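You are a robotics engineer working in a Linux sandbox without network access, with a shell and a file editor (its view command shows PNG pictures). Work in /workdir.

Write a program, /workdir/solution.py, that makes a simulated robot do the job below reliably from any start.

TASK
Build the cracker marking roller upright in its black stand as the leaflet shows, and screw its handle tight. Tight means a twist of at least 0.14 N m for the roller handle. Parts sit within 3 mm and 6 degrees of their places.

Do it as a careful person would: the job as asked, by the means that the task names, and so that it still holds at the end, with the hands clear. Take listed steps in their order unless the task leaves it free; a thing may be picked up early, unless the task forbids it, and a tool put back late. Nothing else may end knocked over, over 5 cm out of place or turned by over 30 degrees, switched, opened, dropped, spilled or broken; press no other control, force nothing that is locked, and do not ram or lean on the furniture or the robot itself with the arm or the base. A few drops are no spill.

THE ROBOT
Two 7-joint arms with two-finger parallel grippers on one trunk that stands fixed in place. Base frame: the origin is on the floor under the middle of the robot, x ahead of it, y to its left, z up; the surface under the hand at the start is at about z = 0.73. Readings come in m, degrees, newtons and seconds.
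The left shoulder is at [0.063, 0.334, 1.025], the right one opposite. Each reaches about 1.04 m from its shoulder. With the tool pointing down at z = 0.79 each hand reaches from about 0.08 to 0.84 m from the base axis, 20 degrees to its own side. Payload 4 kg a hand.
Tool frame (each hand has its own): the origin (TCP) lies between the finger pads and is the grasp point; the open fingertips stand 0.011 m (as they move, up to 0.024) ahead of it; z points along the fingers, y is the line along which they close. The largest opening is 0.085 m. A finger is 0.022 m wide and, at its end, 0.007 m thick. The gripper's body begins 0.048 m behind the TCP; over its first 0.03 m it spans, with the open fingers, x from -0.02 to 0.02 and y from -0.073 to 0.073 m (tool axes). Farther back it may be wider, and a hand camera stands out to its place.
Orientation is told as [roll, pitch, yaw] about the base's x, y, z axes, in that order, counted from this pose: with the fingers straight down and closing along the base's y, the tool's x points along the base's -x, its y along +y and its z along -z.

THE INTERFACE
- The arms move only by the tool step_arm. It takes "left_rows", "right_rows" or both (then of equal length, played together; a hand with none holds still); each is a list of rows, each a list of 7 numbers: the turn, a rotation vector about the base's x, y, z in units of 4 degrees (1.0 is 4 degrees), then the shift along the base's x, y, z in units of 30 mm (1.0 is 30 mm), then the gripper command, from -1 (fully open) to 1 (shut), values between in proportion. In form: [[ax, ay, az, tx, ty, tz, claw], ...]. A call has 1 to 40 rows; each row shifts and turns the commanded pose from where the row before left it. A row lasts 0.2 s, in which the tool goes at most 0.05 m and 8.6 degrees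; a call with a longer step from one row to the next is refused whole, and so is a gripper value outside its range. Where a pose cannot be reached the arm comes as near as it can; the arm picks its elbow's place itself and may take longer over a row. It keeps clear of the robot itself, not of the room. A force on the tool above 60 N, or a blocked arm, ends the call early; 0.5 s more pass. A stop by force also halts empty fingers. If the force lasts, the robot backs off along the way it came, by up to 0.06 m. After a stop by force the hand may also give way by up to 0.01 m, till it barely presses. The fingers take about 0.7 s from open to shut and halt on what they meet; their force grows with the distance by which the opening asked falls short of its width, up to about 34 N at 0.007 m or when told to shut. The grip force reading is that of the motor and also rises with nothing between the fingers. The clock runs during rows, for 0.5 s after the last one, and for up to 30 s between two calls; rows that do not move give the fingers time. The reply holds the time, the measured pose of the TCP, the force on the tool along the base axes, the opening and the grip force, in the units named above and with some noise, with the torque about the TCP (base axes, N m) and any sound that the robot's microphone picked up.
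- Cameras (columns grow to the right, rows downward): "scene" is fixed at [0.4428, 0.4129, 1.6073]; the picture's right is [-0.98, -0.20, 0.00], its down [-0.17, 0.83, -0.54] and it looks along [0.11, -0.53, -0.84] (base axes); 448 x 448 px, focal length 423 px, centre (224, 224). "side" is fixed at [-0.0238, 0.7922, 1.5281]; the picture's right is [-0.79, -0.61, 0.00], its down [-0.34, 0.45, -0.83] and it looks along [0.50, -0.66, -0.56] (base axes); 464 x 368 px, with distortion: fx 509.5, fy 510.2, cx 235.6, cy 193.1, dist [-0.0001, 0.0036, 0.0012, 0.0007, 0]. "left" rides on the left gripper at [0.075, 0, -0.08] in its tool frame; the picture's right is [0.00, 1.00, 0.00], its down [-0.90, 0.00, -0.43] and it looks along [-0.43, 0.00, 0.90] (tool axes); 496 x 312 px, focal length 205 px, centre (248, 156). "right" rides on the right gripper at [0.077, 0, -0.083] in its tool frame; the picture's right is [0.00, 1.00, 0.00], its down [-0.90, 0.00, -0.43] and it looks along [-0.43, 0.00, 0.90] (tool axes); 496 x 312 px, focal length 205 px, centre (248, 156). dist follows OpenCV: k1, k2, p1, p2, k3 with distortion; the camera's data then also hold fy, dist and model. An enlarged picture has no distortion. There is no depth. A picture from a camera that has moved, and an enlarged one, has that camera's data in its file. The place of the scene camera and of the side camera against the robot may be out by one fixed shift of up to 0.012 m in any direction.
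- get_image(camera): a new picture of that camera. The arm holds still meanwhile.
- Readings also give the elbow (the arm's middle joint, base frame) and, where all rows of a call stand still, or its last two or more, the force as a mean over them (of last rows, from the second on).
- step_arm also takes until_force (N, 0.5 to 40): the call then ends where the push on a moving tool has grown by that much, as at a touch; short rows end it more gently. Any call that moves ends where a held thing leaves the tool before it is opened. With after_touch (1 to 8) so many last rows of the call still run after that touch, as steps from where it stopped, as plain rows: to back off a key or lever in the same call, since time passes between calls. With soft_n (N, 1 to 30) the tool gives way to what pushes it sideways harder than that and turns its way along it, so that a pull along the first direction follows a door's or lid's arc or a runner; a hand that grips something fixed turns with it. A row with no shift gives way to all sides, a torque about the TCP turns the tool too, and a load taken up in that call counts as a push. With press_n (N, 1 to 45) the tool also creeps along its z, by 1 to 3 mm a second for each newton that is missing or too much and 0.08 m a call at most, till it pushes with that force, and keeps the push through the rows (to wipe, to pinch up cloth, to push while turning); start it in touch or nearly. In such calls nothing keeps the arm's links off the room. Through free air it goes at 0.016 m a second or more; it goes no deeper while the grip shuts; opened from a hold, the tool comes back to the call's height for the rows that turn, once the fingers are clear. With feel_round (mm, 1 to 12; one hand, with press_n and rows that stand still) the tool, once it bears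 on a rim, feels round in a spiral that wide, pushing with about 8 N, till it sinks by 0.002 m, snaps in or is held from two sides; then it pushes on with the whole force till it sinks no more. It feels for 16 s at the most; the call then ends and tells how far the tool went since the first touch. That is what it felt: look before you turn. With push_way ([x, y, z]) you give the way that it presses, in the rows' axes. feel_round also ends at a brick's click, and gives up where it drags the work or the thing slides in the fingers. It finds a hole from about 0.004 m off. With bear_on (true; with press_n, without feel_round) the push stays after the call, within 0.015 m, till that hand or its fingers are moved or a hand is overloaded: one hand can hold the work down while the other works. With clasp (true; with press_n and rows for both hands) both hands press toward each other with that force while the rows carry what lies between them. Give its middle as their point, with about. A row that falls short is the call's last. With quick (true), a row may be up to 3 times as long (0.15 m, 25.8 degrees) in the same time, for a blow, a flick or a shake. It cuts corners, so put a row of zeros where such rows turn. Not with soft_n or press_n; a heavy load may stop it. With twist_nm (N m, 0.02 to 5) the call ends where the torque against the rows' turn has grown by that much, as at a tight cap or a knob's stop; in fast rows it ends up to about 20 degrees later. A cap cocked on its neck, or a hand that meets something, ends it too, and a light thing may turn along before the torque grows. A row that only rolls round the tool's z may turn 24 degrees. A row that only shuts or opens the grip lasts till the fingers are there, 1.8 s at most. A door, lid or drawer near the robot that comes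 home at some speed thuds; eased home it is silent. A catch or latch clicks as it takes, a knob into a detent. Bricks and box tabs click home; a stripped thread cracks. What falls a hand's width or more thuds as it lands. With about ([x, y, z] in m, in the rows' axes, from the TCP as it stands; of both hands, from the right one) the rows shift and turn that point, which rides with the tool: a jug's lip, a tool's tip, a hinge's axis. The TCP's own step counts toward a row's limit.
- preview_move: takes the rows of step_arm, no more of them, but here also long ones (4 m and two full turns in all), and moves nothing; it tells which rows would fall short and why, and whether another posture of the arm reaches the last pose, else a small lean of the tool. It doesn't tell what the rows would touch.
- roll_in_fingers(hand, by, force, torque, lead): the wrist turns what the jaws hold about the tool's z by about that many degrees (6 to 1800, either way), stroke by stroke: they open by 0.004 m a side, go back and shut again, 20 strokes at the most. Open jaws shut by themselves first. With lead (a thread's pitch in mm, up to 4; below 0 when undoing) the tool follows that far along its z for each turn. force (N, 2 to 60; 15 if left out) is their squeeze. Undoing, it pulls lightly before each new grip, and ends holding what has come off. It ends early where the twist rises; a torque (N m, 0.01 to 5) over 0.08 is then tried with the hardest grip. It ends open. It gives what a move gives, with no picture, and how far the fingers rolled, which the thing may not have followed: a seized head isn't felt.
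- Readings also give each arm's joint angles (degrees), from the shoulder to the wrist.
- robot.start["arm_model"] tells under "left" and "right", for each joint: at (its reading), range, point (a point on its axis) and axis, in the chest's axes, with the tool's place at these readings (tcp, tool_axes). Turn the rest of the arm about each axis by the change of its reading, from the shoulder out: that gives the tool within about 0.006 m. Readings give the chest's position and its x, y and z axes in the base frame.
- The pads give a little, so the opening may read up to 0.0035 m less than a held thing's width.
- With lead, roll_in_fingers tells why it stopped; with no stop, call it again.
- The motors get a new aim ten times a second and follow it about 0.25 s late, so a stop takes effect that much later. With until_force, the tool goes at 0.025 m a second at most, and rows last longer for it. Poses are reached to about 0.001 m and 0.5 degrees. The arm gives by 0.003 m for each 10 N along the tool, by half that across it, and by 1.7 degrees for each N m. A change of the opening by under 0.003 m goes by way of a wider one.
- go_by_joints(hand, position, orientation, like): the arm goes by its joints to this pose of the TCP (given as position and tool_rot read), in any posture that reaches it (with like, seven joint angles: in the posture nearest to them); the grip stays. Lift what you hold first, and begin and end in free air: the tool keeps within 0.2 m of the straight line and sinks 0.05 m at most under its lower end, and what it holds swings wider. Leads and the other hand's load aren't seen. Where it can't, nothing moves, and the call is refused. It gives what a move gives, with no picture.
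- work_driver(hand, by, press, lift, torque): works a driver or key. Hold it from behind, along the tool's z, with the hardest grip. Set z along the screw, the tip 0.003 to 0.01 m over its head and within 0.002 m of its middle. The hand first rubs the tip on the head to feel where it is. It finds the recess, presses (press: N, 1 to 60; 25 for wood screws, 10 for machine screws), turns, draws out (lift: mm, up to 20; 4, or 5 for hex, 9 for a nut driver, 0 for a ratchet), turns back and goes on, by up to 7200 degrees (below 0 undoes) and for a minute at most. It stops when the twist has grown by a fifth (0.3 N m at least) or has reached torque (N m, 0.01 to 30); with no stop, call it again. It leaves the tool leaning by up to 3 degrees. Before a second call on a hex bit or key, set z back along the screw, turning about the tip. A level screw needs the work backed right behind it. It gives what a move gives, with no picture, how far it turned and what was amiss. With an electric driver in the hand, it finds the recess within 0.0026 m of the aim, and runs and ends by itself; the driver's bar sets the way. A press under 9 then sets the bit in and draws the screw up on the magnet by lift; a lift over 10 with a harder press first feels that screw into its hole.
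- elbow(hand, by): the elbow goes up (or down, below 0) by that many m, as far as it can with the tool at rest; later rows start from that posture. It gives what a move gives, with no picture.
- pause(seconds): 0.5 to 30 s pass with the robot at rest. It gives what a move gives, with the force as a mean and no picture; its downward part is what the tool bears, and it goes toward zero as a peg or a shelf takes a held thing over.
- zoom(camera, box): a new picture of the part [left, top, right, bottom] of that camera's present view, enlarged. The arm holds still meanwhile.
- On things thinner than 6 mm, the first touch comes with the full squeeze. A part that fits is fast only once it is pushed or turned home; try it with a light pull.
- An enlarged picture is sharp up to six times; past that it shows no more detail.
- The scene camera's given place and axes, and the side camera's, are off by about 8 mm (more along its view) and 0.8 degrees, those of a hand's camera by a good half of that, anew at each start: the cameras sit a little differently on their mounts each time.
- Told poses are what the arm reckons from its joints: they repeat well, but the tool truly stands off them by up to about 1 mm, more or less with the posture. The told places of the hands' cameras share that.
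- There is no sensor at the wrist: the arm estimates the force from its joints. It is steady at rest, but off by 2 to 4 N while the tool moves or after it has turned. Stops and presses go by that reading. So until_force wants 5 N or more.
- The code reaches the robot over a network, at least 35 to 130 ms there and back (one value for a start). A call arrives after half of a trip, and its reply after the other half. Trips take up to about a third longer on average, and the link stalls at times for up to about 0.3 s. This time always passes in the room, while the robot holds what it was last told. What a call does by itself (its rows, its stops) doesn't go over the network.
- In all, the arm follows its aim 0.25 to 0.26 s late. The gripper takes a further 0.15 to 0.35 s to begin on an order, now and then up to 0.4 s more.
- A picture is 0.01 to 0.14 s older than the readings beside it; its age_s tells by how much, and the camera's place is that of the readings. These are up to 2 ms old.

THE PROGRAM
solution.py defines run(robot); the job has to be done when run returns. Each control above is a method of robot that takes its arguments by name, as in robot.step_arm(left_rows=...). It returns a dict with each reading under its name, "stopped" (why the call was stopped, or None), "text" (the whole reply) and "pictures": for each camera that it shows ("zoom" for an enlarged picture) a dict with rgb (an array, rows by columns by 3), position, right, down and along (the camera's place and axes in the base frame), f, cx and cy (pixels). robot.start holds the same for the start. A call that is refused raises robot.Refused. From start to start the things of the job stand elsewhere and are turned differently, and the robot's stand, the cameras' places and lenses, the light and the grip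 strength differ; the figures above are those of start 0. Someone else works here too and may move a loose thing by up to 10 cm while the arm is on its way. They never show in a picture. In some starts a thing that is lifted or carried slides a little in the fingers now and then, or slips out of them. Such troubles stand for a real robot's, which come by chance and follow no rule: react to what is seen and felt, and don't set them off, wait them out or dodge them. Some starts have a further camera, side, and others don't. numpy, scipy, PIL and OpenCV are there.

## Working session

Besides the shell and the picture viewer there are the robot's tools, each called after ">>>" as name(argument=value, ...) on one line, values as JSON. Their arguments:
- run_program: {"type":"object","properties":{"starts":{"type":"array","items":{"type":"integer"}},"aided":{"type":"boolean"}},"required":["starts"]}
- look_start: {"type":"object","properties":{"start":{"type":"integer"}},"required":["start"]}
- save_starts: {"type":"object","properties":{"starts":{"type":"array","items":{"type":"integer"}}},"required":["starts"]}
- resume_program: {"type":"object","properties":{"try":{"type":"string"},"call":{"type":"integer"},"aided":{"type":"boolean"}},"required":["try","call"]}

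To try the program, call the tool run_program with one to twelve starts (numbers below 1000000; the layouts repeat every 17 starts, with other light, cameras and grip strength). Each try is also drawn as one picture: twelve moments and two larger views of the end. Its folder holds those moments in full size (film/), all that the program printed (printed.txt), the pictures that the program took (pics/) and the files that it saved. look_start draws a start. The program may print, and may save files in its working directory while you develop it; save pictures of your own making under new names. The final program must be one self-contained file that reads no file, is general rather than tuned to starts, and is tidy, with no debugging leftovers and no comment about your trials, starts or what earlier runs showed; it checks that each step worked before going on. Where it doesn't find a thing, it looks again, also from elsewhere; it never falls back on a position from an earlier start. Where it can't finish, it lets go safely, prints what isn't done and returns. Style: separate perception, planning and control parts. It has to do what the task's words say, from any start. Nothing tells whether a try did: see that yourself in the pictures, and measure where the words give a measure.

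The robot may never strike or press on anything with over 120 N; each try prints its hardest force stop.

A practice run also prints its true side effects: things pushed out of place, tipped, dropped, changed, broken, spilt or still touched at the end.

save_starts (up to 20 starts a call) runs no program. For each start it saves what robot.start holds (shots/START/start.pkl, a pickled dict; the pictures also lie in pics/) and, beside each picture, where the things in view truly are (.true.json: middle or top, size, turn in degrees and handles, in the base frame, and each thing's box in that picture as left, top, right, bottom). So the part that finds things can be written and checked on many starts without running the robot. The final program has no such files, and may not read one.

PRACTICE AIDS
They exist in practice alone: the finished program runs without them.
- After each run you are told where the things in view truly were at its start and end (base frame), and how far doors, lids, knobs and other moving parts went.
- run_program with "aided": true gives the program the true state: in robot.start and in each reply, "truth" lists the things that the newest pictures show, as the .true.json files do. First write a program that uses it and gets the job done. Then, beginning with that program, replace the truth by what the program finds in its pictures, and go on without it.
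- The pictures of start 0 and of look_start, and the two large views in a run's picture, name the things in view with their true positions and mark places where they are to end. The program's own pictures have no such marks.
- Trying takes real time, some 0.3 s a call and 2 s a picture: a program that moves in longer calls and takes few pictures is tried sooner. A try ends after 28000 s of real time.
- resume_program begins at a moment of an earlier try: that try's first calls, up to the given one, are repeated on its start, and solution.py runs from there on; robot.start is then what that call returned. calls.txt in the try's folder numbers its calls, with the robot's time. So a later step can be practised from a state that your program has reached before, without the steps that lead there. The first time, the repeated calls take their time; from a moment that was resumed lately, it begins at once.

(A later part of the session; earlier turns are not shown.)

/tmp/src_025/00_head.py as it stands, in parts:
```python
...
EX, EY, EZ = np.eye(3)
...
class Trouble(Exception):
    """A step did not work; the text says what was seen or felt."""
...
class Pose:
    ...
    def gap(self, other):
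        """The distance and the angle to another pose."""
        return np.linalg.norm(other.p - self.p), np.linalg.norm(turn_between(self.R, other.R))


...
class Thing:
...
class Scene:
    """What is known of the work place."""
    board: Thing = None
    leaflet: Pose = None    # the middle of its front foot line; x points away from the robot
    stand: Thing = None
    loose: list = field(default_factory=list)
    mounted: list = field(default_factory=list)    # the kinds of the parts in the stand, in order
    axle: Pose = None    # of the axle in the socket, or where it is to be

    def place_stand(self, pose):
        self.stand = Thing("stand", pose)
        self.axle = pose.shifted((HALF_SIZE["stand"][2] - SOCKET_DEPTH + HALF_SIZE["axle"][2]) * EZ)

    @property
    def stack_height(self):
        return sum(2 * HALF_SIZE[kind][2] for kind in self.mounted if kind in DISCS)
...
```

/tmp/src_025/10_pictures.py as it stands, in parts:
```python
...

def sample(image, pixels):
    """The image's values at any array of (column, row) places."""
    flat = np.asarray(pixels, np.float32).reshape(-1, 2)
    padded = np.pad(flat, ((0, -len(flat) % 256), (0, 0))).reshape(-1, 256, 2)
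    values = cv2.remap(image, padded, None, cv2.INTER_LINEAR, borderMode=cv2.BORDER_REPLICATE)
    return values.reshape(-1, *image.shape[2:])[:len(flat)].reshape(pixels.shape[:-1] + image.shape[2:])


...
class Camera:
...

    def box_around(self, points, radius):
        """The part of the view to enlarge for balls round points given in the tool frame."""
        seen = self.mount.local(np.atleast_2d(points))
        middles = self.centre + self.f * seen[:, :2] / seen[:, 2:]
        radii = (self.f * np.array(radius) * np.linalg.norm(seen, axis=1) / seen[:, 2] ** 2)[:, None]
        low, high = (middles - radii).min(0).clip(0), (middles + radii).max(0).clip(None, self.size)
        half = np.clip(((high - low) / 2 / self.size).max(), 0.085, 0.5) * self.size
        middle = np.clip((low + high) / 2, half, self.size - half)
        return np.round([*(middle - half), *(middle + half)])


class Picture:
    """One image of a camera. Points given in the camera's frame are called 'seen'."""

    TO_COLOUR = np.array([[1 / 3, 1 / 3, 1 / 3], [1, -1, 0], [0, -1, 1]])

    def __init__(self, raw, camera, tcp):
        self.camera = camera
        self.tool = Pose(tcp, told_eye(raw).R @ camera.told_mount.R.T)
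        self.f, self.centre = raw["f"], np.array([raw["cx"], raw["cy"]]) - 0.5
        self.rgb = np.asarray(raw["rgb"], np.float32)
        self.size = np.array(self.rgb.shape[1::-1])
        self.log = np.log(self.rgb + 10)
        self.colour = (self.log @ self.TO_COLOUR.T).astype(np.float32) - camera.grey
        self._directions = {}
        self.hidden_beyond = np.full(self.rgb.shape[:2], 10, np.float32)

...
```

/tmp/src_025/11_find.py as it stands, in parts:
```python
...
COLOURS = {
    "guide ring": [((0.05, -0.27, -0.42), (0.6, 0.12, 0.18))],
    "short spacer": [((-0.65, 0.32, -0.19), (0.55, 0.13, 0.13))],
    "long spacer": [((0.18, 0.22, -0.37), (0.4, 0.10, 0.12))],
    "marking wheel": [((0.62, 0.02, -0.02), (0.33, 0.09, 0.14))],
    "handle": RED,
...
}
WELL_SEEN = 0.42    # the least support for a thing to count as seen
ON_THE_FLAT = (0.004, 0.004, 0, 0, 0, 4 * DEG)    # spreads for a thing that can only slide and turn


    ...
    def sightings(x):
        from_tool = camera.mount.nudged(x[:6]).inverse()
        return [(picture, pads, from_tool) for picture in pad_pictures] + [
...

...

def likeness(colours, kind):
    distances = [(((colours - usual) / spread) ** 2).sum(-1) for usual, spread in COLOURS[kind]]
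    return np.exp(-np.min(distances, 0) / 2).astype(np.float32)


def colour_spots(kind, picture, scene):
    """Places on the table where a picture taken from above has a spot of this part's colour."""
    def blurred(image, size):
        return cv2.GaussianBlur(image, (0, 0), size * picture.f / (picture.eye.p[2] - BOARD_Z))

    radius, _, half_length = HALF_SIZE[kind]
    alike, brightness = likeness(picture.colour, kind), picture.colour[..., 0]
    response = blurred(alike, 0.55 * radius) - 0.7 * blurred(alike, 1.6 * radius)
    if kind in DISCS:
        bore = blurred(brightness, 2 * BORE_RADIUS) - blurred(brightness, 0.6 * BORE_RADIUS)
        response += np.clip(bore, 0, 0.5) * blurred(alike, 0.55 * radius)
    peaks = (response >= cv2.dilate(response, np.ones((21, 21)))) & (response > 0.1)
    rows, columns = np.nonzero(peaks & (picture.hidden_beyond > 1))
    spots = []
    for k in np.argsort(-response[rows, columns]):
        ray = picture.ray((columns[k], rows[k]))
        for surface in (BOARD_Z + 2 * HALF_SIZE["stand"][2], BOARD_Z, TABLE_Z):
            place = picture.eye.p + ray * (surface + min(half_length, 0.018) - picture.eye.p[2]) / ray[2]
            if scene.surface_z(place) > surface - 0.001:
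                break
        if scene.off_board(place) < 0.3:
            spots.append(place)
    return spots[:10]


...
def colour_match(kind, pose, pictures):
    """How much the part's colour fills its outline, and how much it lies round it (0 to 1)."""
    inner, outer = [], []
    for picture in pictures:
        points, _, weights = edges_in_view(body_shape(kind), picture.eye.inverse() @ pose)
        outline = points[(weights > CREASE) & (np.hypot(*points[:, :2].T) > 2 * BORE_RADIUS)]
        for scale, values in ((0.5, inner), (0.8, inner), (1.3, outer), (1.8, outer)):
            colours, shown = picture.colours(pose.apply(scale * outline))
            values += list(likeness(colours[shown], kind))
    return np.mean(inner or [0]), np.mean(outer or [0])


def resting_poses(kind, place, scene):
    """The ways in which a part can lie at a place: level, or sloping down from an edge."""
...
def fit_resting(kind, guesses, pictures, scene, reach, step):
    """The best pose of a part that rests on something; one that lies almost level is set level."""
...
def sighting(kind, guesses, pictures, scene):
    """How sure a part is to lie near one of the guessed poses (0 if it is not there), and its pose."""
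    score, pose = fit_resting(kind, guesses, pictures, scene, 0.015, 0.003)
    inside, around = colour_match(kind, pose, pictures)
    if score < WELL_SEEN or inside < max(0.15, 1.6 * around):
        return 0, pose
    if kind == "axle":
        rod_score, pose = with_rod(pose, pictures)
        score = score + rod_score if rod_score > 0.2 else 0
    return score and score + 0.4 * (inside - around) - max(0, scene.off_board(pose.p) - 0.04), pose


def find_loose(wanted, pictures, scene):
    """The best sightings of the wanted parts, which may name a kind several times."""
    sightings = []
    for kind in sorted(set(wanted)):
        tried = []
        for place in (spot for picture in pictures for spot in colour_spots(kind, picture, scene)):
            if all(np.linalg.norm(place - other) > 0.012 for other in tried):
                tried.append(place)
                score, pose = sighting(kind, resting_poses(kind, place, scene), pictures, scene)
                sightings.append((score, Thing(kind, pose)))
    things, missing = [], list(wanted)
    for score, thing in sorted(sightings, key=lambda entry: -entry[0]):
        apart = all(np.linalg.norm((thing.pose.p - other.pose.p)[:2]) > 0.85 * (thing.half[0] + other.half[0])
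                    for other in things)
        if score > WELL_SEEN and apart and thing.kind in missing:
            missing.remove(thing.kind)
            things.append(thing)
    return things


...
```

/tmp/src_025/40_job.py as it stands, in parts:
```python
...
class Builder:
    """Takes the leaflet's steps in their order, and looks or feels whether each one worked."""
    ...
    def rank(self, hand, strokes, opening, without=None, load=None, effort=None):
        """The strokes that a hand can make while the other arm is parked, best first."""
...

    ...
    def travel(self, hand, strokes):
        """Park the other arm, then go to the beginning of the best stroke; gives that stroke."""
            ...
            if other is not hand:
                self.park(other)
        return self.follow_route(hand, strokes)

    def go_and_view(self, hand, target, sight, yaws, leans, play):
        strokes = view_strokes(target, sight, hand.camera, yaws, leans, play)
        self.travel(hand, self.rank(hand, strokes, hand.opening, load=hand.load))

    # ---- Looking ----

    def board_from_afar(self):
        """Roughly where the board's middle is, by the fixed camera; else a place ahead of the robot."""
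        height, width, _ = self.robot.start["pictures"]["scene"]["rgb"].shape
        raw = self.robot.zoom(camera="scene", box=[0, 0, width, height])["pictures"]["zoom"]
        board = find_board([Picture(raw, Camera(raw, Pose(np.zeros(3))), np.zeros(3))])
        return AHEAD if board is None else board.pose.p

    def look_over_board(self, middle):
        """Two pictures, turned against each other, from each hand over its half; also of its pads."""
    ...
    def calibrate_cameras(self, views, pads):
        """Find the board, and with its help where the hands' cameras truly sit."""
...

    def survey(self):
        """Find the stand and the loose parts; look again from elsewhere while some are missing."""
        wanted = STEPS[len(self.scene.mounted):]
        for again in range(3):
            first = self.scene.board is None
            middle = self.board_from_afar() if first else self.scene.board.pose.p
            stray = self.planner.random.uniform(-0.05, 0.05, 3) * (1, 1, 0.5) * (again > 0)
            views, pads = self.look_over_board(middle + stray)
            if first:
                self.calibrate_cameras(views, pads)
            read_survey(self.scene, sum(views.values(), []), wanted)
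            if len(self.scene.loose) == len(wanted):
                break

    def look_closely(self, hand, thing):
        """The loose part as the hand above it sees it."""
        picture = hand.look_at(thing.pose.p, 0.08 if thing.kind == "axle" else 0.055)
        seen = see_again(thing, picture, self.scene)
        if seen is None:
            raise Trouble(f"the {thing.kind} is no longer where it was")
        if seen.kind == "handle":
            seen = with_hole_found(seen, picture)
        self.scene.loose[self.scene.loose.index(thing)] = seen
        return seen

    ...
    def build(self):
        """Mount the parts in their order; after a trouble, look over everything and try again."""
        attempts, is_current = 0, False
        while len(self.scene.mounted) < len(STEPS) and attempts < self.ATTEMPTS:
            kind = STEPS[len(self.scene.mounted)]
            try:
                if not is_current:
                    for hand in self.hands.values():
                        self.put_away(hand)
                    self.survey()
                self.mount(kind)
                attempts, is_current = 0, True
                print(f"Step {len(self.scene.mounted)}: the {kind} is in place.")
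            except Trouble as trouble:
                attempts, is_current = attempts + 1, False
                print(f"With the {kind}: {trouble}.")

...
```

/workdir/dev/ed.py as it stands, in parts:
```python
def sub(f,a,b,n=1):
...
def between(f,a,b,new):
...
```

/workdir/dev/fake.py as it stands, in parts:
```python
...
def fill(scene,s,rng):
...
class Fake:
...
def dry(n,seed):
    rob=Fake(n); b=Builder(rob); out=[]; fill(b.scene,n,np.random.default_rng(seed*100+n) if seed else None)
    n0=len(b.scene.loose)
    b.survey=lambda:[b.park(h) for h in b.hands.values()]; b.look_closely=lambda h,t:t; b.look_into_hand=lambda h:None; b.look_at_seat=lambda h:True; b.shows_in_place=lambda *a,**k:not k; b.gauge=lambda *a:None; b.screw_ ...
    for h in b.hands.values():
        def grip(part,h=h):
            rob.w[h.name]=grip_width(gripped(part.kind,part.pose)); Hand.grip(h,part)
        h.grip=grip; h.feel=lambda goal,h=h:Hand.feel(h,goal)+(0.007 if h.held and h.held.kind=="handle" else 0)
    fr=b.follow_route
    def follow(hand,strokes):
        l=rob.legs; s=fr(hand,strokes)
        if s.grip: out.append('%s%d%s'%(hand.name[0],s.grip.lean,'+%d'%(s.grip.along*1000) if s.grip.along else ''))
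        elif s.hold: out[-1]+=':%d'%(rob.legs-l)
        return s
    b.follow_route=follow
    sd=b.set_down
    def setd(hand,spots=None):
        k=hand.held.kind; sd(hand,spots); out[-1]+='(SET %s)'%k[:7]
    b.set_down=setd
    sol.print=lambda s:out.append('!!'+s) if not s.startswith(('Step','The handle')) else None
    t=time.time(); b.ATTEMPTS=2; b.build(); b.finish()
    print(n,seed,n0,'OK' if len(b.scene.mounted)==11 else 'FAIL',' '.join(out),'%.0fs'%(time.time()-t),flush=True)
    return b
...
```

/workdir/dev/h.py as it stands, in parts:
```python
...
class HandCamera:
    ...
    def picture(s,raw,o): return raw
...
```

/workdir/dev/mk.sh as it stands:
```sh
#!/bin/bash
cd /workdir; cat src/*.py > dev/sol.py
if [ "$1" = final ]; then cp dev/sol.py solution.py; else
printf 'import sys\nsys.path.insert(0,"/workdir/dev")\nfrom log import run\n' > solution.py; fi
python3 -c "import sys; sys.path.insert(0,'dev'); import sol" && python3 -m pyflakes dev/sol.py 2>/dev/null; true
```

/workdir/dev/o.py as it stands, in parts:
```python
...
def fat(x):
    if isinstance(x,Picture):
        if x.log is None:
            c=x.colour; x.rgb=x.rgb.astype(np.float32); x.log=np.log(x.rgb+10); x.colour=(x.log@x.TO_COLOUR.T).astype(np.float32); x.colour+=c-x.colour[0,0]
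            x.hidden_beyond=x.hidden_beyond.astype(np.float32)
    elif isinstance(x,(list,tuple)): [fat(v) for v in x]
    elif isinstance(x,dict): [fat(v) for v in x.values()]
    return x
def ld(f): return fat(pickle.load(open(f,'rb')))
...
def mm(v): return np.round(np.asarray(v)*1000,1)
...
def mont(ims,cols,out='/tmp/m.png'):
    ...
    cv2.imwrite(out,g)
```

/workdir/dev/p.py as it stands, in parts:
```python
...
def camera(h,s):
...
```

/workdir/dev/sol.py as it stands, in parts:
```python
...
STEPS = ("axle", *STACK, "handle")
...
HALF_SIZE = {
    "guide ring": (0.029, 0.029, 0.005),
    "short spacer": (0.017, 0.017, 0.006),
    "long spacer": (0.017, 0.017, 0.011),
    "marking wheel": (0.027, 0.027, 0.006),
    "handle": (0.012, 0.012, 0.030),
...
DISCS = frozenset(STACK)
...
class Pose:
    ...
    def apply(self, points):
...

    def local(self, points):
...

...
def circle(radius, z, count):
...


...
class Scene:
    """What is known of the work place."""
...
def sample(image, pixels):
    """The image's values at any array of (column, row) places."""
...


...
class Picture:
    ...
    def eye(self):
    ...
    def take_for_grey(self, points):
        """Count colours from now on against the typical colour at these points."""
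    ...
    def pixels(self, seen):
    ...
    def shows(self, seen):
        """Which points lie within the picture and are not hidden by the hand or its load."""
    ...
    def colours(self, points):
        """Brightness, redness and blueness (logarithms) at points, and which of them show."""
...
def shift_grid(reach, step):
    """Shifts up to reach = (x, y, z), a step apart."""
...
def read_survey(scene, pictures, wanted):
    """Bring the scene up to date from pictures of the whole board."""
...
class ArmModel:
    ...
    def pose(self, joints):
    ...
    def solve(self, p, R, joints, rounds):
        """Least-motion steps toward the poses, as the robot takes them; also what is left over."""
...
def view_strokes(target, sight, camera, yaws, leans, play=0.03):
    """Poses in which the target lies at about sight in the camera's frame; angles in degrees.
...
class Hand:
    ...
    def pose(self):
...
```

View /workdir/runs/025_start34/ov/039_read_survey.jpg

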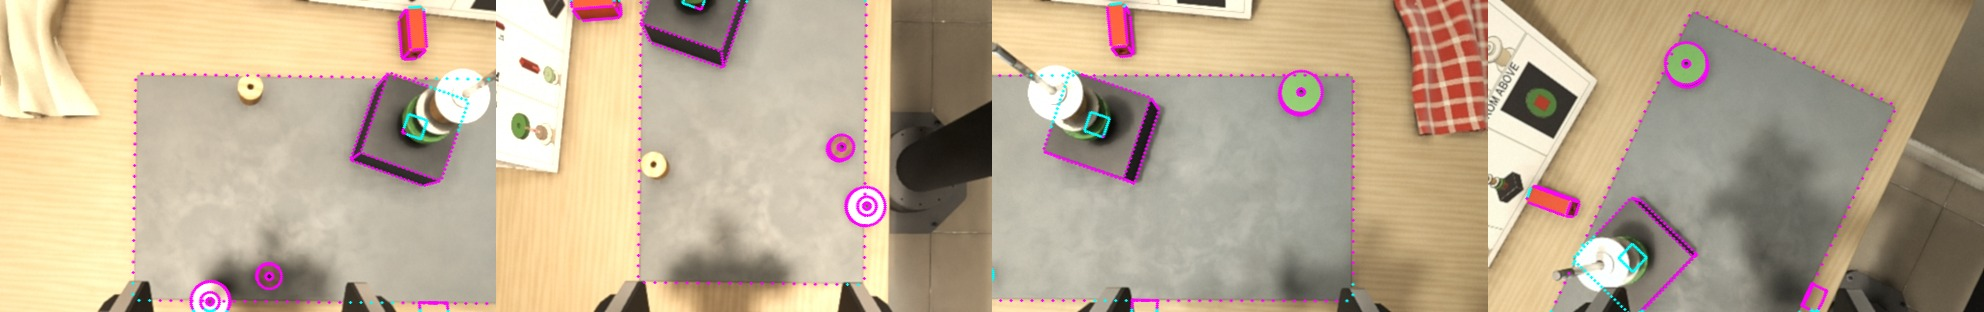

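```bash
cd /workdir; cat > /tmp/c1.py <<'E'
exec(open('dev/o.py').read())
ims=[]
for run in ('022','025'):
  for d in sorted(glob.glob('/workdir/runs/%s_*'%run)):
    F=sorted(glob.glob(d+'/ov/*read_survey.pkl'))
    if not F: continue
    scene,pics,wanted=ld(F[0])
    out=[]
    for p in pics[::2]:
        pts=scene.board.pose.apply(shift_grid((0.14,0.34,0),0.02)); seen=p.eye.local(pts); ok=p.shows(seen)
        out.append(np.median(sample(p.rgb,p.pixels(seen))[ok],0).round())
        out.append(round(float((p.rgb.max(-1)>250).mean()),2))
    print(d[-12:],len(F),out)
E
python3 /tmp/c1.py
```

```text
s/022_start0 2 [array([138., 139., 138.], dtype=float32), 0.01, array([147., 146., 146.], dtype=float32), 0.02]
s/022_start1 3 [array([114., 110., 104.], dtype=float32), 0.0, array([134., 136., 132.], dtype=float32), 0.01]
/022_start10 1 [array([121., 119., 110.], dtype=float32), 0.0, array([132., 131., 122.], dtype=float32), 0.0]
/022_start11 2 [array([99., 98., 87.], dtype=float32), 0.0, array([104.,  96.,  83.], dtype=float32), 0.0]
/022_start14 1 [array([144., 138., 134.], dtype=float32), 0.03, array([122., 121., 120.], dtype=float32), 0.0]
/022_start15 1 [array([133., 131., 127.], dtype=float32), 0.01, array([142., 136., 126.], dtype=float32), 0.01]
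/022_start16 2 [array([121., 118., 112.], dtype=float32), 0.0, array([130., 131., 129.], dtype=float32), 0.03]
/022_start19 2 [array([155., 158., 154.], dtype=float32), 0.02, array([150., 150., 142.], dtype=float32), 0.01]
/022_start22 1 [array([129., 122., 107.], dtype=float32), 0.0, array([122., 117., 104.], dtype=float32), 0.0]
s/022_start3 4 [array([113., 109.,  98.], dtype=float32), 0.0, array([114., 117., 108.], dtype=float32), 0.0]
s/022_start7 2 [array([164., 162., 160.], dtype=float32), 0.07, array([138., 140., 138.], dtype=float32), 0.0]
s/022_start8 1 [array([126., 119., 111.], dtype=float32), 0.01, array([148., 138., 127.], dtype=float32), 0.04]
/025_start12 1 [array([146., 137., 123.], dtype=float32), 0.0, array([152., 142., 124.], dtype=float32), 0.05]
/025_start13 4 [array([124., 119., 113.], dtype=float32), 0.01, array([134., 134., 131.], dtype=float32), 0.01]
/025_start34 16 [array([176., 168., 152.], dtype=float32), 0.2, array([168., 167., 155.], dtype=float32), 0.02]
/025_start36 1 [array([150., 143., 130.], dtype=float32), 0.03, array([136., 142., 136.], dtype=float32), 0.01]
/025_start37 2 [array([134., 130., 121.], dtype=float32), 0.01, array([109., 111., 106.], dtype=float32), 0.0]
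s/025_start4 1 [array([100.,  93.,  87.], dtype=float32), 0.0, array([104., 103., 101.], dtype=float32), 0.0]
/025_start41 1 [array([117., 120., 118.], dtype=float32), 0.01, array([103., 108., 106.], dtype=float32), 0.0]
/025_start44 2 [array([122., 121., 116.], dtype=float32), 0.03, array([122., 111., 101.], dtype=float32), 0.02]
/025_start50 1 [array([ 99., 101.,  97.], dtype=float32), 0.0, array([97., 98., 93.], dtype=float32), 0.0]
s/025_start6 2 [array([112., 110., 104.], dtype=float32), 0.0, array([109., 101.,  92.], dtype=float32), 0.0]
s/025_start9 3 [array([113., 111., 107.], dtype=float32), 0.01, array([116., 117., 114.], dtype=float32), 0.01]
```

```bash
cd /workdir; cat > /tmp/c2.py <<'E'
exec(open('dev/o.py').read())
scene,pics,wanted=ld('runs/025_start34/ov/001_read_survey.pkl')
for p in pics:
    pts=np.array([0.714,0.138,0.762])+circle(0.011,0,8); seen=p.eye.local(pts)
    if p.shows(seen).all(): print(sample(p.rgb,p.pixels(seen)).round().astype(int).tolist(), p.camera.grey)
# colours of the top faces over all first surveys
import collections
D=collections.defaultdict(list)
for run in ('022','025'):
  for d in sorted(glob.glob('/workdir/runs/%s_*'%run)):
    F=sorted(glob.glob(d+'/ov/*read_survey.pkl'))
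    if not F: continue
    L=open(d+'/log.txt').read().split('read_survey')[1].split('\n')[1:12]
    old=[(l[6:].split('[')[0].strip(),np.array(l.split('[')[1].split(']')[0].split(),float),int(l.split()[-1])) for l in L if l.startswith('#    ')]
    scene,pics,wanted=ld(F[0])
    for p in pics:
        p.take_for_grey(scene.board.pose.apply(shift_grid((0.14, 0.34, 0), 0.02)))
        for k,pos,t in old:
            if k in DISCS and t<5:
                c,ok=p.colours(pos+circle(0.65*HALF_SIZE[k][0],HALF_SIZE[k][2],12))
                if ok.all(): D[k].append([*np.median(c,0),p.camera.grey[0],(sample(p.rgb,p.pixels(p.eye.local(pos+circle(0.65*HALF_SIZE[k][0],HALF_SIZE[k][2],12)))).max(-1)>250).mean()])
for k,v in D.items():
    v=np.array(v); print(k,len(v)); 
    for m,n in ((v[:,4]<0.3,'free'),(v[:,4]>=0.3,'clipped')):
        if m.any(): print('  ',n,m.sum(),np.percentile(v[m,:4],[0,5,50,95,100],axis=0).T.round(2).tolist())
E
python3 /tmp/c2.py
```

```text
[[255, 231, 161], [255, 251, 186], [254, 229, 160], [255, 251, 189], [255, 244, 180], [255, 248, 185], [255, 242, 175], [254, 237, 169]] [0. 0. 0.]
[[255, 235, 167], [255, 254, 192], [254, 234, 168], [255, 255, 197], [255, 249, 188], [255, 250, 188], [255, 246, 183], [254, 238, 172]] [0. 0. 0.]
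guide ring 91
   free 90 [[-0.32, -0.18, 0.01, 0.19, 0.25], [-0.37, -0.36, -0.31, -0.22, -0.17], [-0.54, -0.53, -0.47, -0.32, -0.28], [4.55, 4.63, 4.86, 5.06, 5.19]]
   clipped 1 [[0.25, 0.25, 0.25, 0.25, 0.25], [-0.15, -0.15, -0.15, -0.15, -0.15], [-0.24, -0.24, -0.24, -0.24, -0.24], [5.17, 5.17, 5.17, 5.17, 5.17]]
marking wheel 121
   free 61 [[0.4, 0.52, 0.67, 0.78, 0.82], [-0.05, -0.04, 0.03, 0.05, 0.05], [-0.05, -0.04, -0.02, 0.06, 0.11], [4.55, 4.62, 4.78, 4.92, 5.0]]
   clipped 60 [[0.39, 0.42, 0.61, 0.74, 0.81], [-0.07, -0.06, -0.01, 0.04, 0.05], [-0.04, -0.03, 0.01, 0.08, 0.1], [4.64, 4.8, 4.96, 5.16, 5.19]]
short spacer 85
   free 85 [[-0.86, -0.61, -0.34, -0.09, 0.01], [0.17, 0.2, 0.27, 0.35, 0.4], [-0.24, -0.21, -0.15, -0.1, -0.08], [4.61, 4.64, 4.87, 5.11, 5.19]]
long spacer 73
   free 57 [[-0.06, 0.14, 0.34, 0.43, 0.48], [0.13, 0.16, 0.2, 0.23, 0.26], [-0.4, -0.38, -0.33, -0.27, -0.25], [4.55, 4.64, 4.82, 5.0, 5.06]]
   clipped 16 [[0.13, 0.21, 0.38, 0.46, 0.47], [0.06, 0.08, 0.15, 0.18, 0.19], [-0.32, -0.31, -0.28, -0.24, -0.24], [4.84, 4.85, 4.97, 5.15, 5.16]]
```

```bash
cd /workdir; cat > /tmp/e.py <<'E'
exec(open('dev/ed.py').read())
P='src/10_pictures.py'; F='src/11_find.py'; J='src/40_job.py'; H='src/00_head.py'
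sub(P,'''def sample(image, pixels):''','''# From the logarithms of red, green and blue to a colour: brightness, redness and blueness.
TO_COLOUR = np.array([[1 / 3, 1 / 3, 1 / 3], [1, -1, 0], [0, -1, 1]])


def sample(image, pixels):''')
sub(P,'''    TO_COLOUR = np.array([[1 / 3, 1 / 3, 1 / 3], [1, -1, 0], [0, -1, 1]])

''','')
s=open(P).read().replace('self.TO_COLOUR','TO_COLOUR'); open(P,'w').write(s)
sub(P,'''    def box_around(self''','''    def shown_colour(self, colour):
        """How a colour, counted against grey, shows once all that is brighter than white is cut off."""
        logs = np.linalg.solve(TO_COLOUR, colour + self.grey)
        return TO_COLOUR @ np.minimum(logs, np.log(255 + 10)) - self.grey

    def box_around(self''')
between(F,'def likeness(','def colour_spots','''def likeness(colours, kind, camera):
    """How much colours are like a part's (0 to 1), even where glare washes them out."""
    distances = [(((colours - camera.shown_colour(usual + glare * EX)) / spread) ** 2).sum(-1)
                 + (glare / spread[0]) ** 2 for usual, spread in COLOURS[kind] for glare in (0, 0.2, 0.4)]
    return np.exp(-np.min(distances, 0) / 2).astype(np.float32)


''')
sub(F,'likeness(picture.colour, kind)','likeness(picture.colour, kind, picture.camera)')
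sub(F,'likeness(colours[shown], kind)','likeness(colours[shown], kind, picture.camera)')
sub(F,'''has a spot of this part's colour."""''','''has a spot of this part's colour, or a bore."""''')
sub(F,'np.clip(bore, 0, 0.5) * blurred(alike, 0.55 * radius)','np.clip(bore, 0, 0.5) * (0.4 + blurred(alike, 0.55 * radius))')
sub(F,'''WELL_SEEN = 0.42    # the least support for a thing to count as seen
''','''WELL_SEEN = 0.42       # the least support for a thing to count as seen
CLEARLY_SEEN = 0.68    # with this much, a disc's colour need not be right
''')
sub(F,'''    if score < WELL_SEEN or inside < max(0.15, 1.6 * around):
        return 0, pose
''','''    is_clear = kind in DISCS and score > CLEARLY_SEEN
    if score < WELL_SEEN or (inside < max(0.15, 1.6 * around) and not is_clear):
        return 0, pose
''')
sub(F,'''                sightings.append((score, Thing(kind, pose)))
''','''                doubts = sum(other.kind == kind and other.pose.gap(pose)[0] < 0.02 for other in scene.not_found)
                sightings.append((score - 0.2 * doubts, Thing(kind, pose)))
''')
sub(H,'''    loose: list = field(default_factory=list)
''','''    loose: list = field(default_factory=list)
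    not_found: list = field(default_factory=list)    # loose parts that a close look did not bear out
''')
sub(J,'''        if seen is None:
            raise Trouble(f"the {thing.kind} is no longer where it was")
''','''        if seen is None:
            self.scene.not_found.append(thing)
            raise Trouble(f"the {thing.kind} is no longer where it was")
''')
E
cat dev/ed.py; python3 /tmp/e.py; sed -i 's/x.TO_COLOUR/TO_COLOUR/' dev/o.py; dev/mk.sh
cat > dev/stress.py <<'E'
"""survey under changed exposure: python3 dev/stress.py part nparts gain [cast]"""
exec(open('/workdir/dev/o.py').read())
part,n,target=int(sys.argv[1]),int(sys.argv[2]),float(sys.argv[3]); cast=float(sys.argv[4]) if len(sys.argv)>4 else 0
rng=np.random.default_rng(1)
def regain(p,g):
    p.rgb=np.minimum(p.rgb*g,255).round().astype(np.float32); p.log=np.log(p.rgb+10); p.colour=(p.log@TO_COLOUR.T).astype(np.float32)-p.camera.grey; p._directions={}
D=[d for r in ('022','025') for d in sorted(glob.glob('/workdir/runs/%s_*'%r)) if glob.glob(d+'/ov/*read_survey.pkl')]
for d in D[part::n]:
    F=sorted(glob.glob(d+'/ov/*read_survey.pkl'))
    L=open(d+'/log.txt').read().split('read_survey')[1].split('\n')[1:12]
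    old=[(l[6:].split('[')[0].strip(),np.array(l.split('[')[1].split(']')[0].split(),float)) for l in L if l.startswith('#    ')]
    scene,pics,wanted=ld(F[0]); scene.not_found=[]
    if target:
        for pair in (pics[:2],pics[2:]):
            p=pair[0]; seen=p.eye.local(scene.board.pose.apply(shift_grid((0.14,0.34,0),0.02))); level=np.median(sample(p.rgb,p.pixels(seen))[p.shows(seen)].mean(1))
            g=target/level*np.exp(cast*rng.normal(size=3))
            for p in pair: regain(p,g)
    t=time.process_time()
    try: read_survey(scene,pics,wanted)
    except Trouble as e: print(d[-11:],e); continue
    same=lambda a,t:a[0]==t.kind and np.linalg.norm(a[1]-t.pose.p)<0.008
    print(d[-11:],len(scene.loose),'lost',[(a[0],a[1].round(3).tolist()) for a in old if not any(same(a,t) for t in scene.loose)],'new',[(t.kind,t.pose.p.round(3).tolist(),round(np.degrees(t.tilt))) for t in scene.loose if not any(same(a,t) for a in old)],'%.0fs'%(time.process_time()-t),flush=True)
E
export OMP_NUM_THREADS=1 OPENBLAS_NUM_THREADS=1; (timeout 560 python3 dev/stress.py 0 2 0 > /tmp/a0 2>&1 & timeout 560 python3 dev/stress.py 1 2 0 > /tmp/a1 2>&1; wait); cat /tmp/a0 /tmp/a1
```

```text
def sub(f,a,b,n=1):
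    f='/workdir/'+(f if '/' in f else 'src/'+f); s=open(f).read(); assert s.count(a)>=1,(f,a); open(f,'w').write(s.replace(a,b) if n==0 else s.replace(a,b,n))
def between(f,a,b,new):
    f='/workdir/'+(f if '/' in f else 'src/'+f); s=open(f).read(); i=s.index(a); j=s.index(b,i) if b else len(s); open(f,'w').write(s[:i]+new+s[j:])
/022_start0 11 lost [('handle', [0.802, -0.09, 0.742])] new [('handle', [0.409, -0.132, 0.754], 90)] 25s
022_start10 11 lost [] new [] 28s
022_start14 11 lost [] new [] 26s
022_start16 11 lost [] new [] 27s
022_start22 11 lost [] new [] 25s
/022_start7 11 lost [] new [] 28s
025_start12 11 lost [] new [] 28s
025_start34 11 lost [('handle', [0.802, -0.091, 0.742]), ('long spacer', [0.411, -0.122, 0.745])] new [('long spacer', [0.713, 0.137, 0.751], 0), ('handle', [0.412, -0.082, 0.768], 12)] 31s
025_start37 11 lost [] new [] 27s
025_start41 11 lost [] new [] 24s
025_start50 11 lost [] new [] 24s
/025_start9 11 lost [] new [] 28s
/022_start1 11 lost [] new [] 24s
022_start11 11 lost [] new [] 21s
022_start15 11 lost [] new [] 28s
022_start19 11 lost [] new [] 30s
/022_start3 11 lost [] new [] 25s
/022_start8 11 lost [] new [] 28s
025_start13 11 lost [] new [] 32s
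025_start36 11 lost [] new [] 31s
/025_start4 11 lost [] new [] 23s
025_start44 11 lost [] new [] 31s
/025_start6 11 lost [] new [] 25s
```

```bash
cd /workdir; cat > /tmp/e.py <<'E'
exec(open('dev/ed.py').read())
F='src/11_find.py'
between(F,'def likeness(','def colour_spots','''def likeness(colours, kind, camera):
    """How much colours are like a part's (0 to 1), even where glare washes its main colour out."""
    main, main_spread = COLOURS[kind][0]
    washed_out = [(camera.shown_colour(main + glare * EX), main_spread) for glare in (0, 0.2)]
    distances = [(((colours - usual) / spread) ** 2).sum(-1) for usual, spread in COLOURS[kind] + washed_out]
    return np.exp(-np.min(distances, 0) / 2).astype(np.float32)


''')
E
python3 /tmp/e.py; dev/mk.sh
export OMP_NUM_THREADS=1 OPENBLAS_NUM_THREADS=1; (timeout 570 python3 dev/stress.py 0 2 195 0.04 > /tmp/a0 2>&1 & timeout 570 python3 dev/stress.py 1 2 195 0.04 > /tmp/a1 2>&1; wait); cat /tmp/a0 /tmp/a1
```

```text
/022_start0 10 lost [('marking wheel', [0.574, 0.042, 0.746]), ('handle', [0.802, -0.09, 0.742])] new [('handle', [0.409, 0.133, 0.753], 90)] 31s
022_start10 11 lost [] new [] 31s
022_start14 11 lost [] new [] 26s
022_start16 11 lost [] new [] 29s
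022_start22 10 lost [('long spacer', [0.755, 0.244, 0.749])] new [] 29s
/022_start7 11 lost [('handle', [0.764, 0.098, 0.742])] new [('handle', [0.403, 0.052, 0.745], 89)] 32s
025_start12 11 lost [('handle', [0.619, -0.047, 0.77])] new [('handle', [0.308, -0.238, 0.756], 90)] 30s
025_start34 11 lost [('handle', [0.802, -0.091, 0.742]), ('long spacer', [0.411, -0.122, 0.745])] new [('long spacer', [0.713, 0.137, 0.751], 0), ('handle', [0.413, -0.082, 0.768], 12)] 36s
025_start37 9 lost [('marking wheel', [0.603, 0.184, 0.746]), ('handle', [0.395, -0.041, 0.76]), ('long spacer', [0.522, 0.317, 0.747])] new [('handle', [0.408, -0.341, 0.755], 87)] 35s
025_start41 11 lost [('handle', [0.765, 0.096, 0.742])] new [('handle', [0.4, -0.142, 0.749], 87)] 31s
025_start50 11 lost [] new [] 33s
/025_start9 10 lost [('long spacer', [0.628, -0.116, 0.751])] new [] 33s
/022_start1 11 lost [] new [] 30s
022_start11 11 lost [] new [] 28s
022_start15 11 lost [('handle', [0.73, -0.23, 0.77])] new [('handle', [0.408, 0.023, 0.752], 89)] 29s
022_start19 10 lost [('long spacer', [0.65, -0.236, 0.746])] new [] 29s
/022_start3 10 lost [('handle', [0.396, -0.041, 0.76])] new [] 28s
/022_start8 11 lost [('handle', [0.438, -0.024, 0.77])] new [('handle', [0.759, -0.026, 0.791], 89)] 31s
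025_start13 10 lost [('long spacer', [0.361, -0.096, 0.75])] new [] 34s
025_start36 11 lost [] new [] 33s
/025_start4 9 lost [('handle', [0.354, -0.188, 0.76]), ('long spacer', [0.362, 0.132, 0.752]), ('long spacer', [0.701, -0.17, 0.746])] new [('handle', [0.358, -0.233, 0.74], 90)] 35s
025_start44 11 lost [] new [] 33s
/025_start6 11 lost [] new [] 32s
```

```bash
cd /workdir; cat > /tmp/e.py <<'E'
exec(open('dev/ed.py').read())
F='src/11_find.py'
between(F,'def likeness(','def colour_spots','''def likeness(colours, kind, camera):
    """How much colours are like a part's (0 to 1), even where glare washes a disc's colour out."""
    modes = COLOURS[kind]
    if kind in DISCS:
        modes = [(camera.shown_colour(usual + glare * EX), spread) for usual, spread in modes for glare in (0, 0.2)]
    distances = [(((colours - usual) / spread) ** 2).sum(-1) for usual, spread in modes]
    return np.exp(-np.min(distances, 0) / 2).astype(np.float32)


''')
E
python3 /tmp/e.py; dev/mk.sh
cat > /tmp/d1.py <<'E'
exec(open('dev/o.py').read())
def regain(p,g):
    p.rgb=np.minimum(p.rgb*g,255).round().astype(np.float32); p.log=np.log(p.rgb+10); p.colour=(p.log@TO_COLOUR.T).astype(np.float32)-p.camera.grey; p._directions={}
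ims=[]
for run,kind,pos in (('022_start0','marking wheel',[0.574,0.042,0.746]),('022_start22','long spacer',[0.755,0.244,0.749]),('025_start37','marking wheel',[0.603,0.184,0.746]),('025_start37','long spacer',[0.522,0.317,0.747]),('025_start9','long spacer',[0.628,-0.116,0.751]),('022_start19','long spacer',[0.65,-0.236,0.746]),('025_start13','long spacer',[0.361,-0.096,0.75]),('025_start4','long spacer',[0.362,0.132,0.752]),('025_start4','long spacer',[0.701,-0.17,0.746])):
    scene,pics,wanted=ld('runs/%s/ov/001_read_survey.pkl'%run); scene.not_found=[]; pos=np.array(pos)
    for pair in (pics[:2],pics[2:]):
        p=pair[0]; seen=p.eye.local(scene.board.pose.apply(shift_grid((0.14,0.34,0),0.02))); level=np.median(sample(p.rgb,p.pixels(seen))[p.shows(seen)].mean(1))
        for p in pair: regain(p,195/level)
    read_survey(scene,pics,[])
    sp=[[i for i,s in enumerate(colour_spots(kind,p,scene)) if np.linalg.norm((s-pos)[:2])<0.015] for p in pics]
    sc,pose=fit_resting(kind,resting_poses(kind,pos,scene),pics,scene,0.015,0.003)
    print(run,kind,sp,round(sc,2),np.round(colour_match(kind,pose,pics),2),mm(pose.p-pos),flush=True)
    row=[]
    for p in pics:
        s=p.eye.local(pos)
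        if p.shows(s):
            u,v=p.pixels(s).astype(int); im=np.pad(p.rgb[...,::-1].astype(np.uint8),((40,40),(40,40),(0,0)))[v:v+80,u:u+80]; ims.append(cv2.resize(im,None,fx=2,fy=2))
mont(ims,8)
E
python3 /tmp/d1.py
```

```text
022_start0 marking wheel [[1], [1], [0], []] 0.68 [1.   0.74] [-0.2  0.7  0. ]
022_start22 long spacer [[0], [0], [], []] 0.65 [0.57 0.55] [-0.6 -0.7  0.5]
025_start37 marking wheel [[1], [1], [], []] 0.69 [1.   0.67] [-0.3  0.6  0. ]
025_start37 long spacer [[0], [0], [], []] 0.59 [0.53 0.58] [-0.3  0.2  0.3]
025_start9 long spacer [[0], [0], [0], []] 0.69 [0.6  0.51] [ 0.3 -0.1  0. ]
022_start19 long spacer [[], [], [1], [1]] 0.7 [0.49 0.46] [-0.2  0.3  1.2]
025_start13 long spacer [[], [], [], []] 0.51 [0.28 0.34] [ 0.4 -0.5  0.8]
025_start4 long spacer [[1], [1], [], []] 0.67 [0.32 0.24] [-0.2  0.2  0.8]
025_start4 long spacer [[2], [], [0], [0]] 0.64 [0.45 0.33] [-0.7  0.6  0.3]
```

View /tmp/m.png

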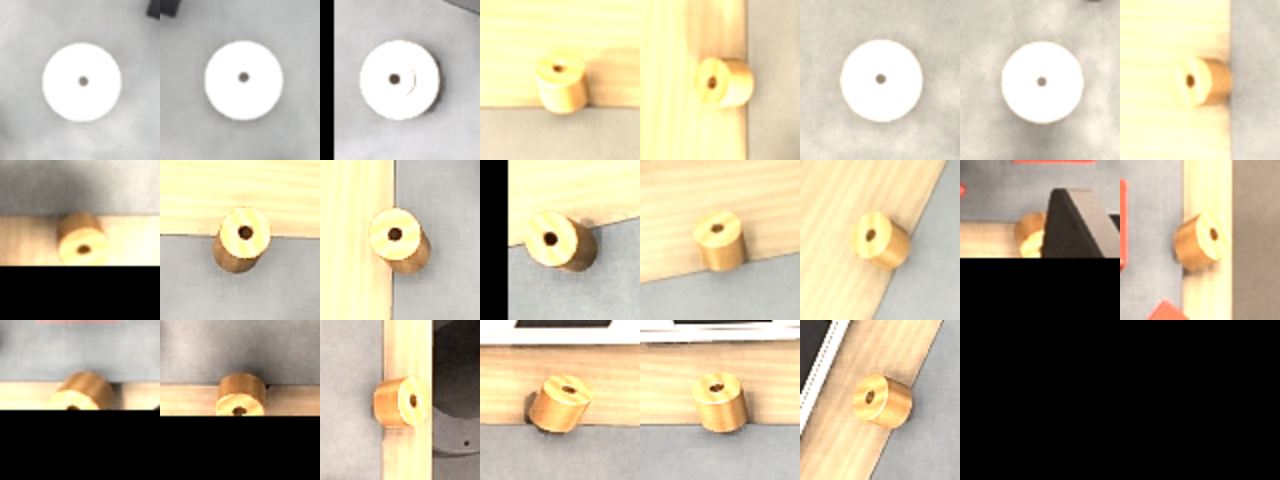

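```bash
cd /workdir; cat > /tmp/e.py <<'E'
exec(open('dev/ed.py').read())
F='src/11_find.py'; J='src/40_job.py'
sub(F,'''CLEARLY_SEEN = 0.68    # with this much, a disc's colour need not be right
''','''CLEARLY_SEEN = 0.70    # with this much, a disc need not stand out by its colour
''')
sub(F,'is_clear = kind in DISCS and score > CLEARLY_SEEN','is_clear = kind in DISCS and score + 0.3 * inside > CLEARLY_SEEN')
between(J,'    def go_and_view(','    # ---- Looking ----','''    def go_and_view(self, hand, target, sight, yaws, leans, play):
        """Take a view of a target; where the arm has no room for it, with more and more play."""
        for widening in (1, 2, 3, 4):
            strokes = view_strokes(target, sight, hand.camera, yaws, leans, widening * play)
            ranked = self.rank(hand, strokes, hand.opening, load=hand.load)
            if ranked:
                break
        self.travel(hand, ranked)

''')
E
python3 /tmp/e.py; dev/mk.sh
export OMP_NUM_THREADS=1 OPENBLAS_NUM_THREADS=1; (timeout 570 python3 dev/stress.py 0 2 195 0.04 > /tmp/a0 2>&1 & timeout 570 python3 dev/stress.py 1 2 195 0.04 > /tmp/a1 2>&1; wait); cat /tmp/a0 /tmp/a1 | grep -v "11 lost \[\] new \[\]"; cat /tmp/a0 /tmp/a1 | wc -l
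```

```text
022_start14 10 lost [('long spacer', [0.21, -0.06, 0.748])] new [] 24s
025_start34 11 lost [('long spacer', [0.411, -0.122, 0.745])] new [('long spacer', [0.713, 0.137, 0.751], 0)] 26s
025_start13 10 lost [('long spacer', [0.361, -0.096, 0.75])] new [] 28s
23
```

```bash
cd /workdir; export OMP_NUM_THREADS=1 OPENBLAS_NUM_THREADS=1; cp dev/sol.py /tmp/sol_keep.py; (timeout 575 python3 dev/stress.py 0 1 0 > /tmp/a0 2>&1 & timeout 575 python3 dev/stress.py 0 1 78 0.05 > /tmp/a1 2>&1; wait); for f in /tmp/a0 /tmp/a1; do grep -v "11 lost \[\] new \[\]" $f; wc -l $f; done
```

```text
025_start34 11 lost [('long spacer', [0.411, -0.122, 0.745])] new [('long spacer', [0.713, 0.137, 0.751], 0)] 24s
23 /tmp/a0
025_start34 11 lost [('long spacer', [0.411, -0.122, 0.745])] new [('long spacer', [0.713, 0.137, 0.751], 0)] 23s
025_start37 11 lost [('handle', [0.395, -0.041, 0.76])] new [('handle', [0.374, -0.082, 0.742], 90)] 22s
23 /tmp/a1
```

```bash
cd /workdir; cat > /tmp/e.py <<'E'
exec(open('dev/ed.py').read())
J='src/40_job.py'
between(J,'    def survey(self)','    def look_closely','''    def survey(self, is_repeat):
        """Find the stand and the loose parts; look again from elsewhere while some are missing."""
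        wanted = STEPS[len(self.scene.mounted):]
        for again in range(3):
            first = self.scene.board is None
            middle = self.board_from_afar() if first else self.scene.board.pose.p
            stray = self.planner.random.uniform(-0.05, 0.05, 3) * (1, 1, 0.5) * (is_repeat or again > 0)
            views, pads = self.look_over_board(middle + stray)
            if first:
                self.calibrate_cameras(views, pads)
            read_survey(self.scene, sum(views.values(), []), wanted)
            if len(self.scene.loose) == len(wanted):
                break

''')
sub(J,'self.survey()','self.survey(is_repeat=attempts > 1)')
E
python3 /tmp/e.py; dev/mk.sh; sed -i 's/b.survey=lambda:/b.survey=lambda **k:/' dev/fake.py
cat > dev/fsurvey.py <<'E'
exec(open('/workdir/dev/fake.py').read().split("def dry")[0])
for n in map(int,sys.argv[1:]):
    rob=Fake(n); b=Builder(rob); rng=np.random.default_rng(n); out=[]; t=time.time()
    for h in b.hands.values(): h.look=lambda *a,**k:None
    sc=Scene(); fill(sc,n,None); mid=sc.board.pose.p
    fr=b.follow_route; V=[]
    def follow(hand,strokes):
        s=fr(hand,strokes); V.append(s); return s
    b.follow_route=follow
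    for k,stray in enumerate(([0,0,0],[-0.05,0.03,-0.02],[0,0,0],[-0.05,-0.05,0.025],[0.05,-0.05,0.025],[0.05,0.05,-0.025],[-0.05,0.05,-0.025])):
        if k==2: fill(b.scene,n,None); b.scene.mounted=list(STEPS[:10])
        try: b.look_over_board(mid+stray); out.append('ok')
        except Trouble as e: out.append(str(e)[20:])
    print(n,mid,out,'%.0fs'%(time.time()-t),flush=True)
E
export OMP_NUM_THREADS=1 OPENBLAS_NUM_THREADS=1; (timeout 570 python3 dev/fsurvey.py 48 14 6 16 9 13 1 2 4 > /tmp/a0 2>&1 & timeout 570 python3 dev/fsurvey.py 0 3 5 7 8 10 11 12 15 > /tmp/a1 2>&1; wait); cat /tmp/a0 /tmp/a1
```

```text
48 [ 0.383 -0.115  0.735] ['ok', 'ok', 'ok', 'ok', 'ok', 'ok', 'ok'] 19s
14 [ 0.383 -0.115  0.735] ['ok', 'ok', 'ok', 'ok', 'ok', 'ok', 'ok'] 20s
6 [ 0.43  -0.16   0.735] ['ok', 'ok', 'ok', 'ok', 'ok', 'ok', 'ok'] 20s
16 [ 0.43  -0.11   0.735] ['ok', 'ok', 'ok', 'ok', 'ok', 'ok', 'ok'] 20s
9 [ 0.478 -0.175  0.735] ['ok', 'ok', 'ok', 'ok', 'ok', 'ok', 'ok'] 21s
13 [ 0.53  -0.16   0.735] ['ok', 'ok', 'ok', 'ok', 'ok', 'ok', 'ok'] 22s
1 [ 0.48  -0.11   0.735] ['ok', 'ok', 'ok', 'ok', 'ok', 'ok', 'ok'] 21s
2 [ 0.478 -0.059  0.735] ['ok', 'ok', 'ok', 'ok', 'ok', 'ok', 'ok'] 20s
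4 [ 0.53  -0.11   0.735] ['ok', 'ok', 'ok', 'ok', 'ok', 'ok', 'ok'] 21s
0 [ 0.58  -0.06   0.735] ['ok', 'ok', 'ok', 'ok', 'ok', 'ok', 'ok'] 22s
3 [ 0.58  -0.06   0.735] ['ok', 'ok', 'ok', 'ok', 'ok', 'ok', 'ok'] 23s
5 [ 0.582 -0.048  0.735] ['ok', 'ok', 'ok', 'ok', 'ok', 'ok', 'ok'] 23s
7 [ 0.571 -0.065  0.735] ['ok', 'ok', 'ok', 'ok', 'ok', 'ok', 'ok'] 22s
8 [ 0.575 -0.105  0.735] ['ok', 'ok', 'ok', 'ok', 'ok', 'ok', 'ok'] 22s
10 [ 0.48  -0.06   0.735] ['ok', 'ok', 'ok', 'ok', 'ok', 'ok', 'ok'] 20s
11 [ 0.48  -0.11   0.735] ['ok', 'ok', 'ok', 'ok', 'ok', 'ok', 'ok'] 21s
12 [ 0.48  -0.06   0.735] ['ok', 'ok', 'ok', 'ok', 'ok', 'ok', 'ok'] 19s
15 [ 0.58  -0.06   0.735] ['ok', 'ok', 'ok', 'ok', 'ok', 'ok', 'ok'] 21s
```

```bash
cd /workdir; export OMP_NUM_THREADS=1 OPENBLAS_NUM_THREADS=1; mkdir -p /tmp/dry; (nohup python3 dev/fake.py 1 $(seq 0 16) > /tmp/dry/1 2>&1 &) ; (nohup python3 dev/fake.py 2 $(seq 0 16) > /tmp/dry/2 2>&1 &); sleep 2; python3 -m pyflakes dev/sol.py; awk 'length>110{print FILENAME":"FNR": "length}' src/*.py; python3 - <<'E'
import re
s=open('/workdir/dev/sol.py').read()
names=set(re.findall(r'def (\w+)',s))|set(re.findall(r'\b([A-Z][A-Z_]{2,})\b',s))
print([n for n in names if len(re.findall(r'\b'+n+r'\b',s))<2])
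E
wc dev/sol.py
```

```text
src/11_find.py:101: 111
src/11_find.py:110: 116
src/11_find.py:224: 112
src/12_close.py:54: 111
src/12_close.py:58: 114
src/21_strokes.py:9: 118
src/21_strokes.py:26: 116
src/21_strokes.py:74: 112
src/21_strokes.py:109: 117
src/21_strokes.py:144: 118
src/21_strokes.py:173: 115
src/21_strokes.py:183: 112
src/21_strokes.py:194: 111
src/40_job.py:192: 114
src/40_job.py:235: 116
src/40_job.py:293: 113
src/40_job.py:317: 121
src/40_job.py:340: 121
['INTER_LINEAR', '__matmul__', 'BORDER_REPLICATE', 'run', 'LEAFLET_DEPTH']
  2211  12584 105476 dev/sol.py
python3.13: No module named pyflakes
```

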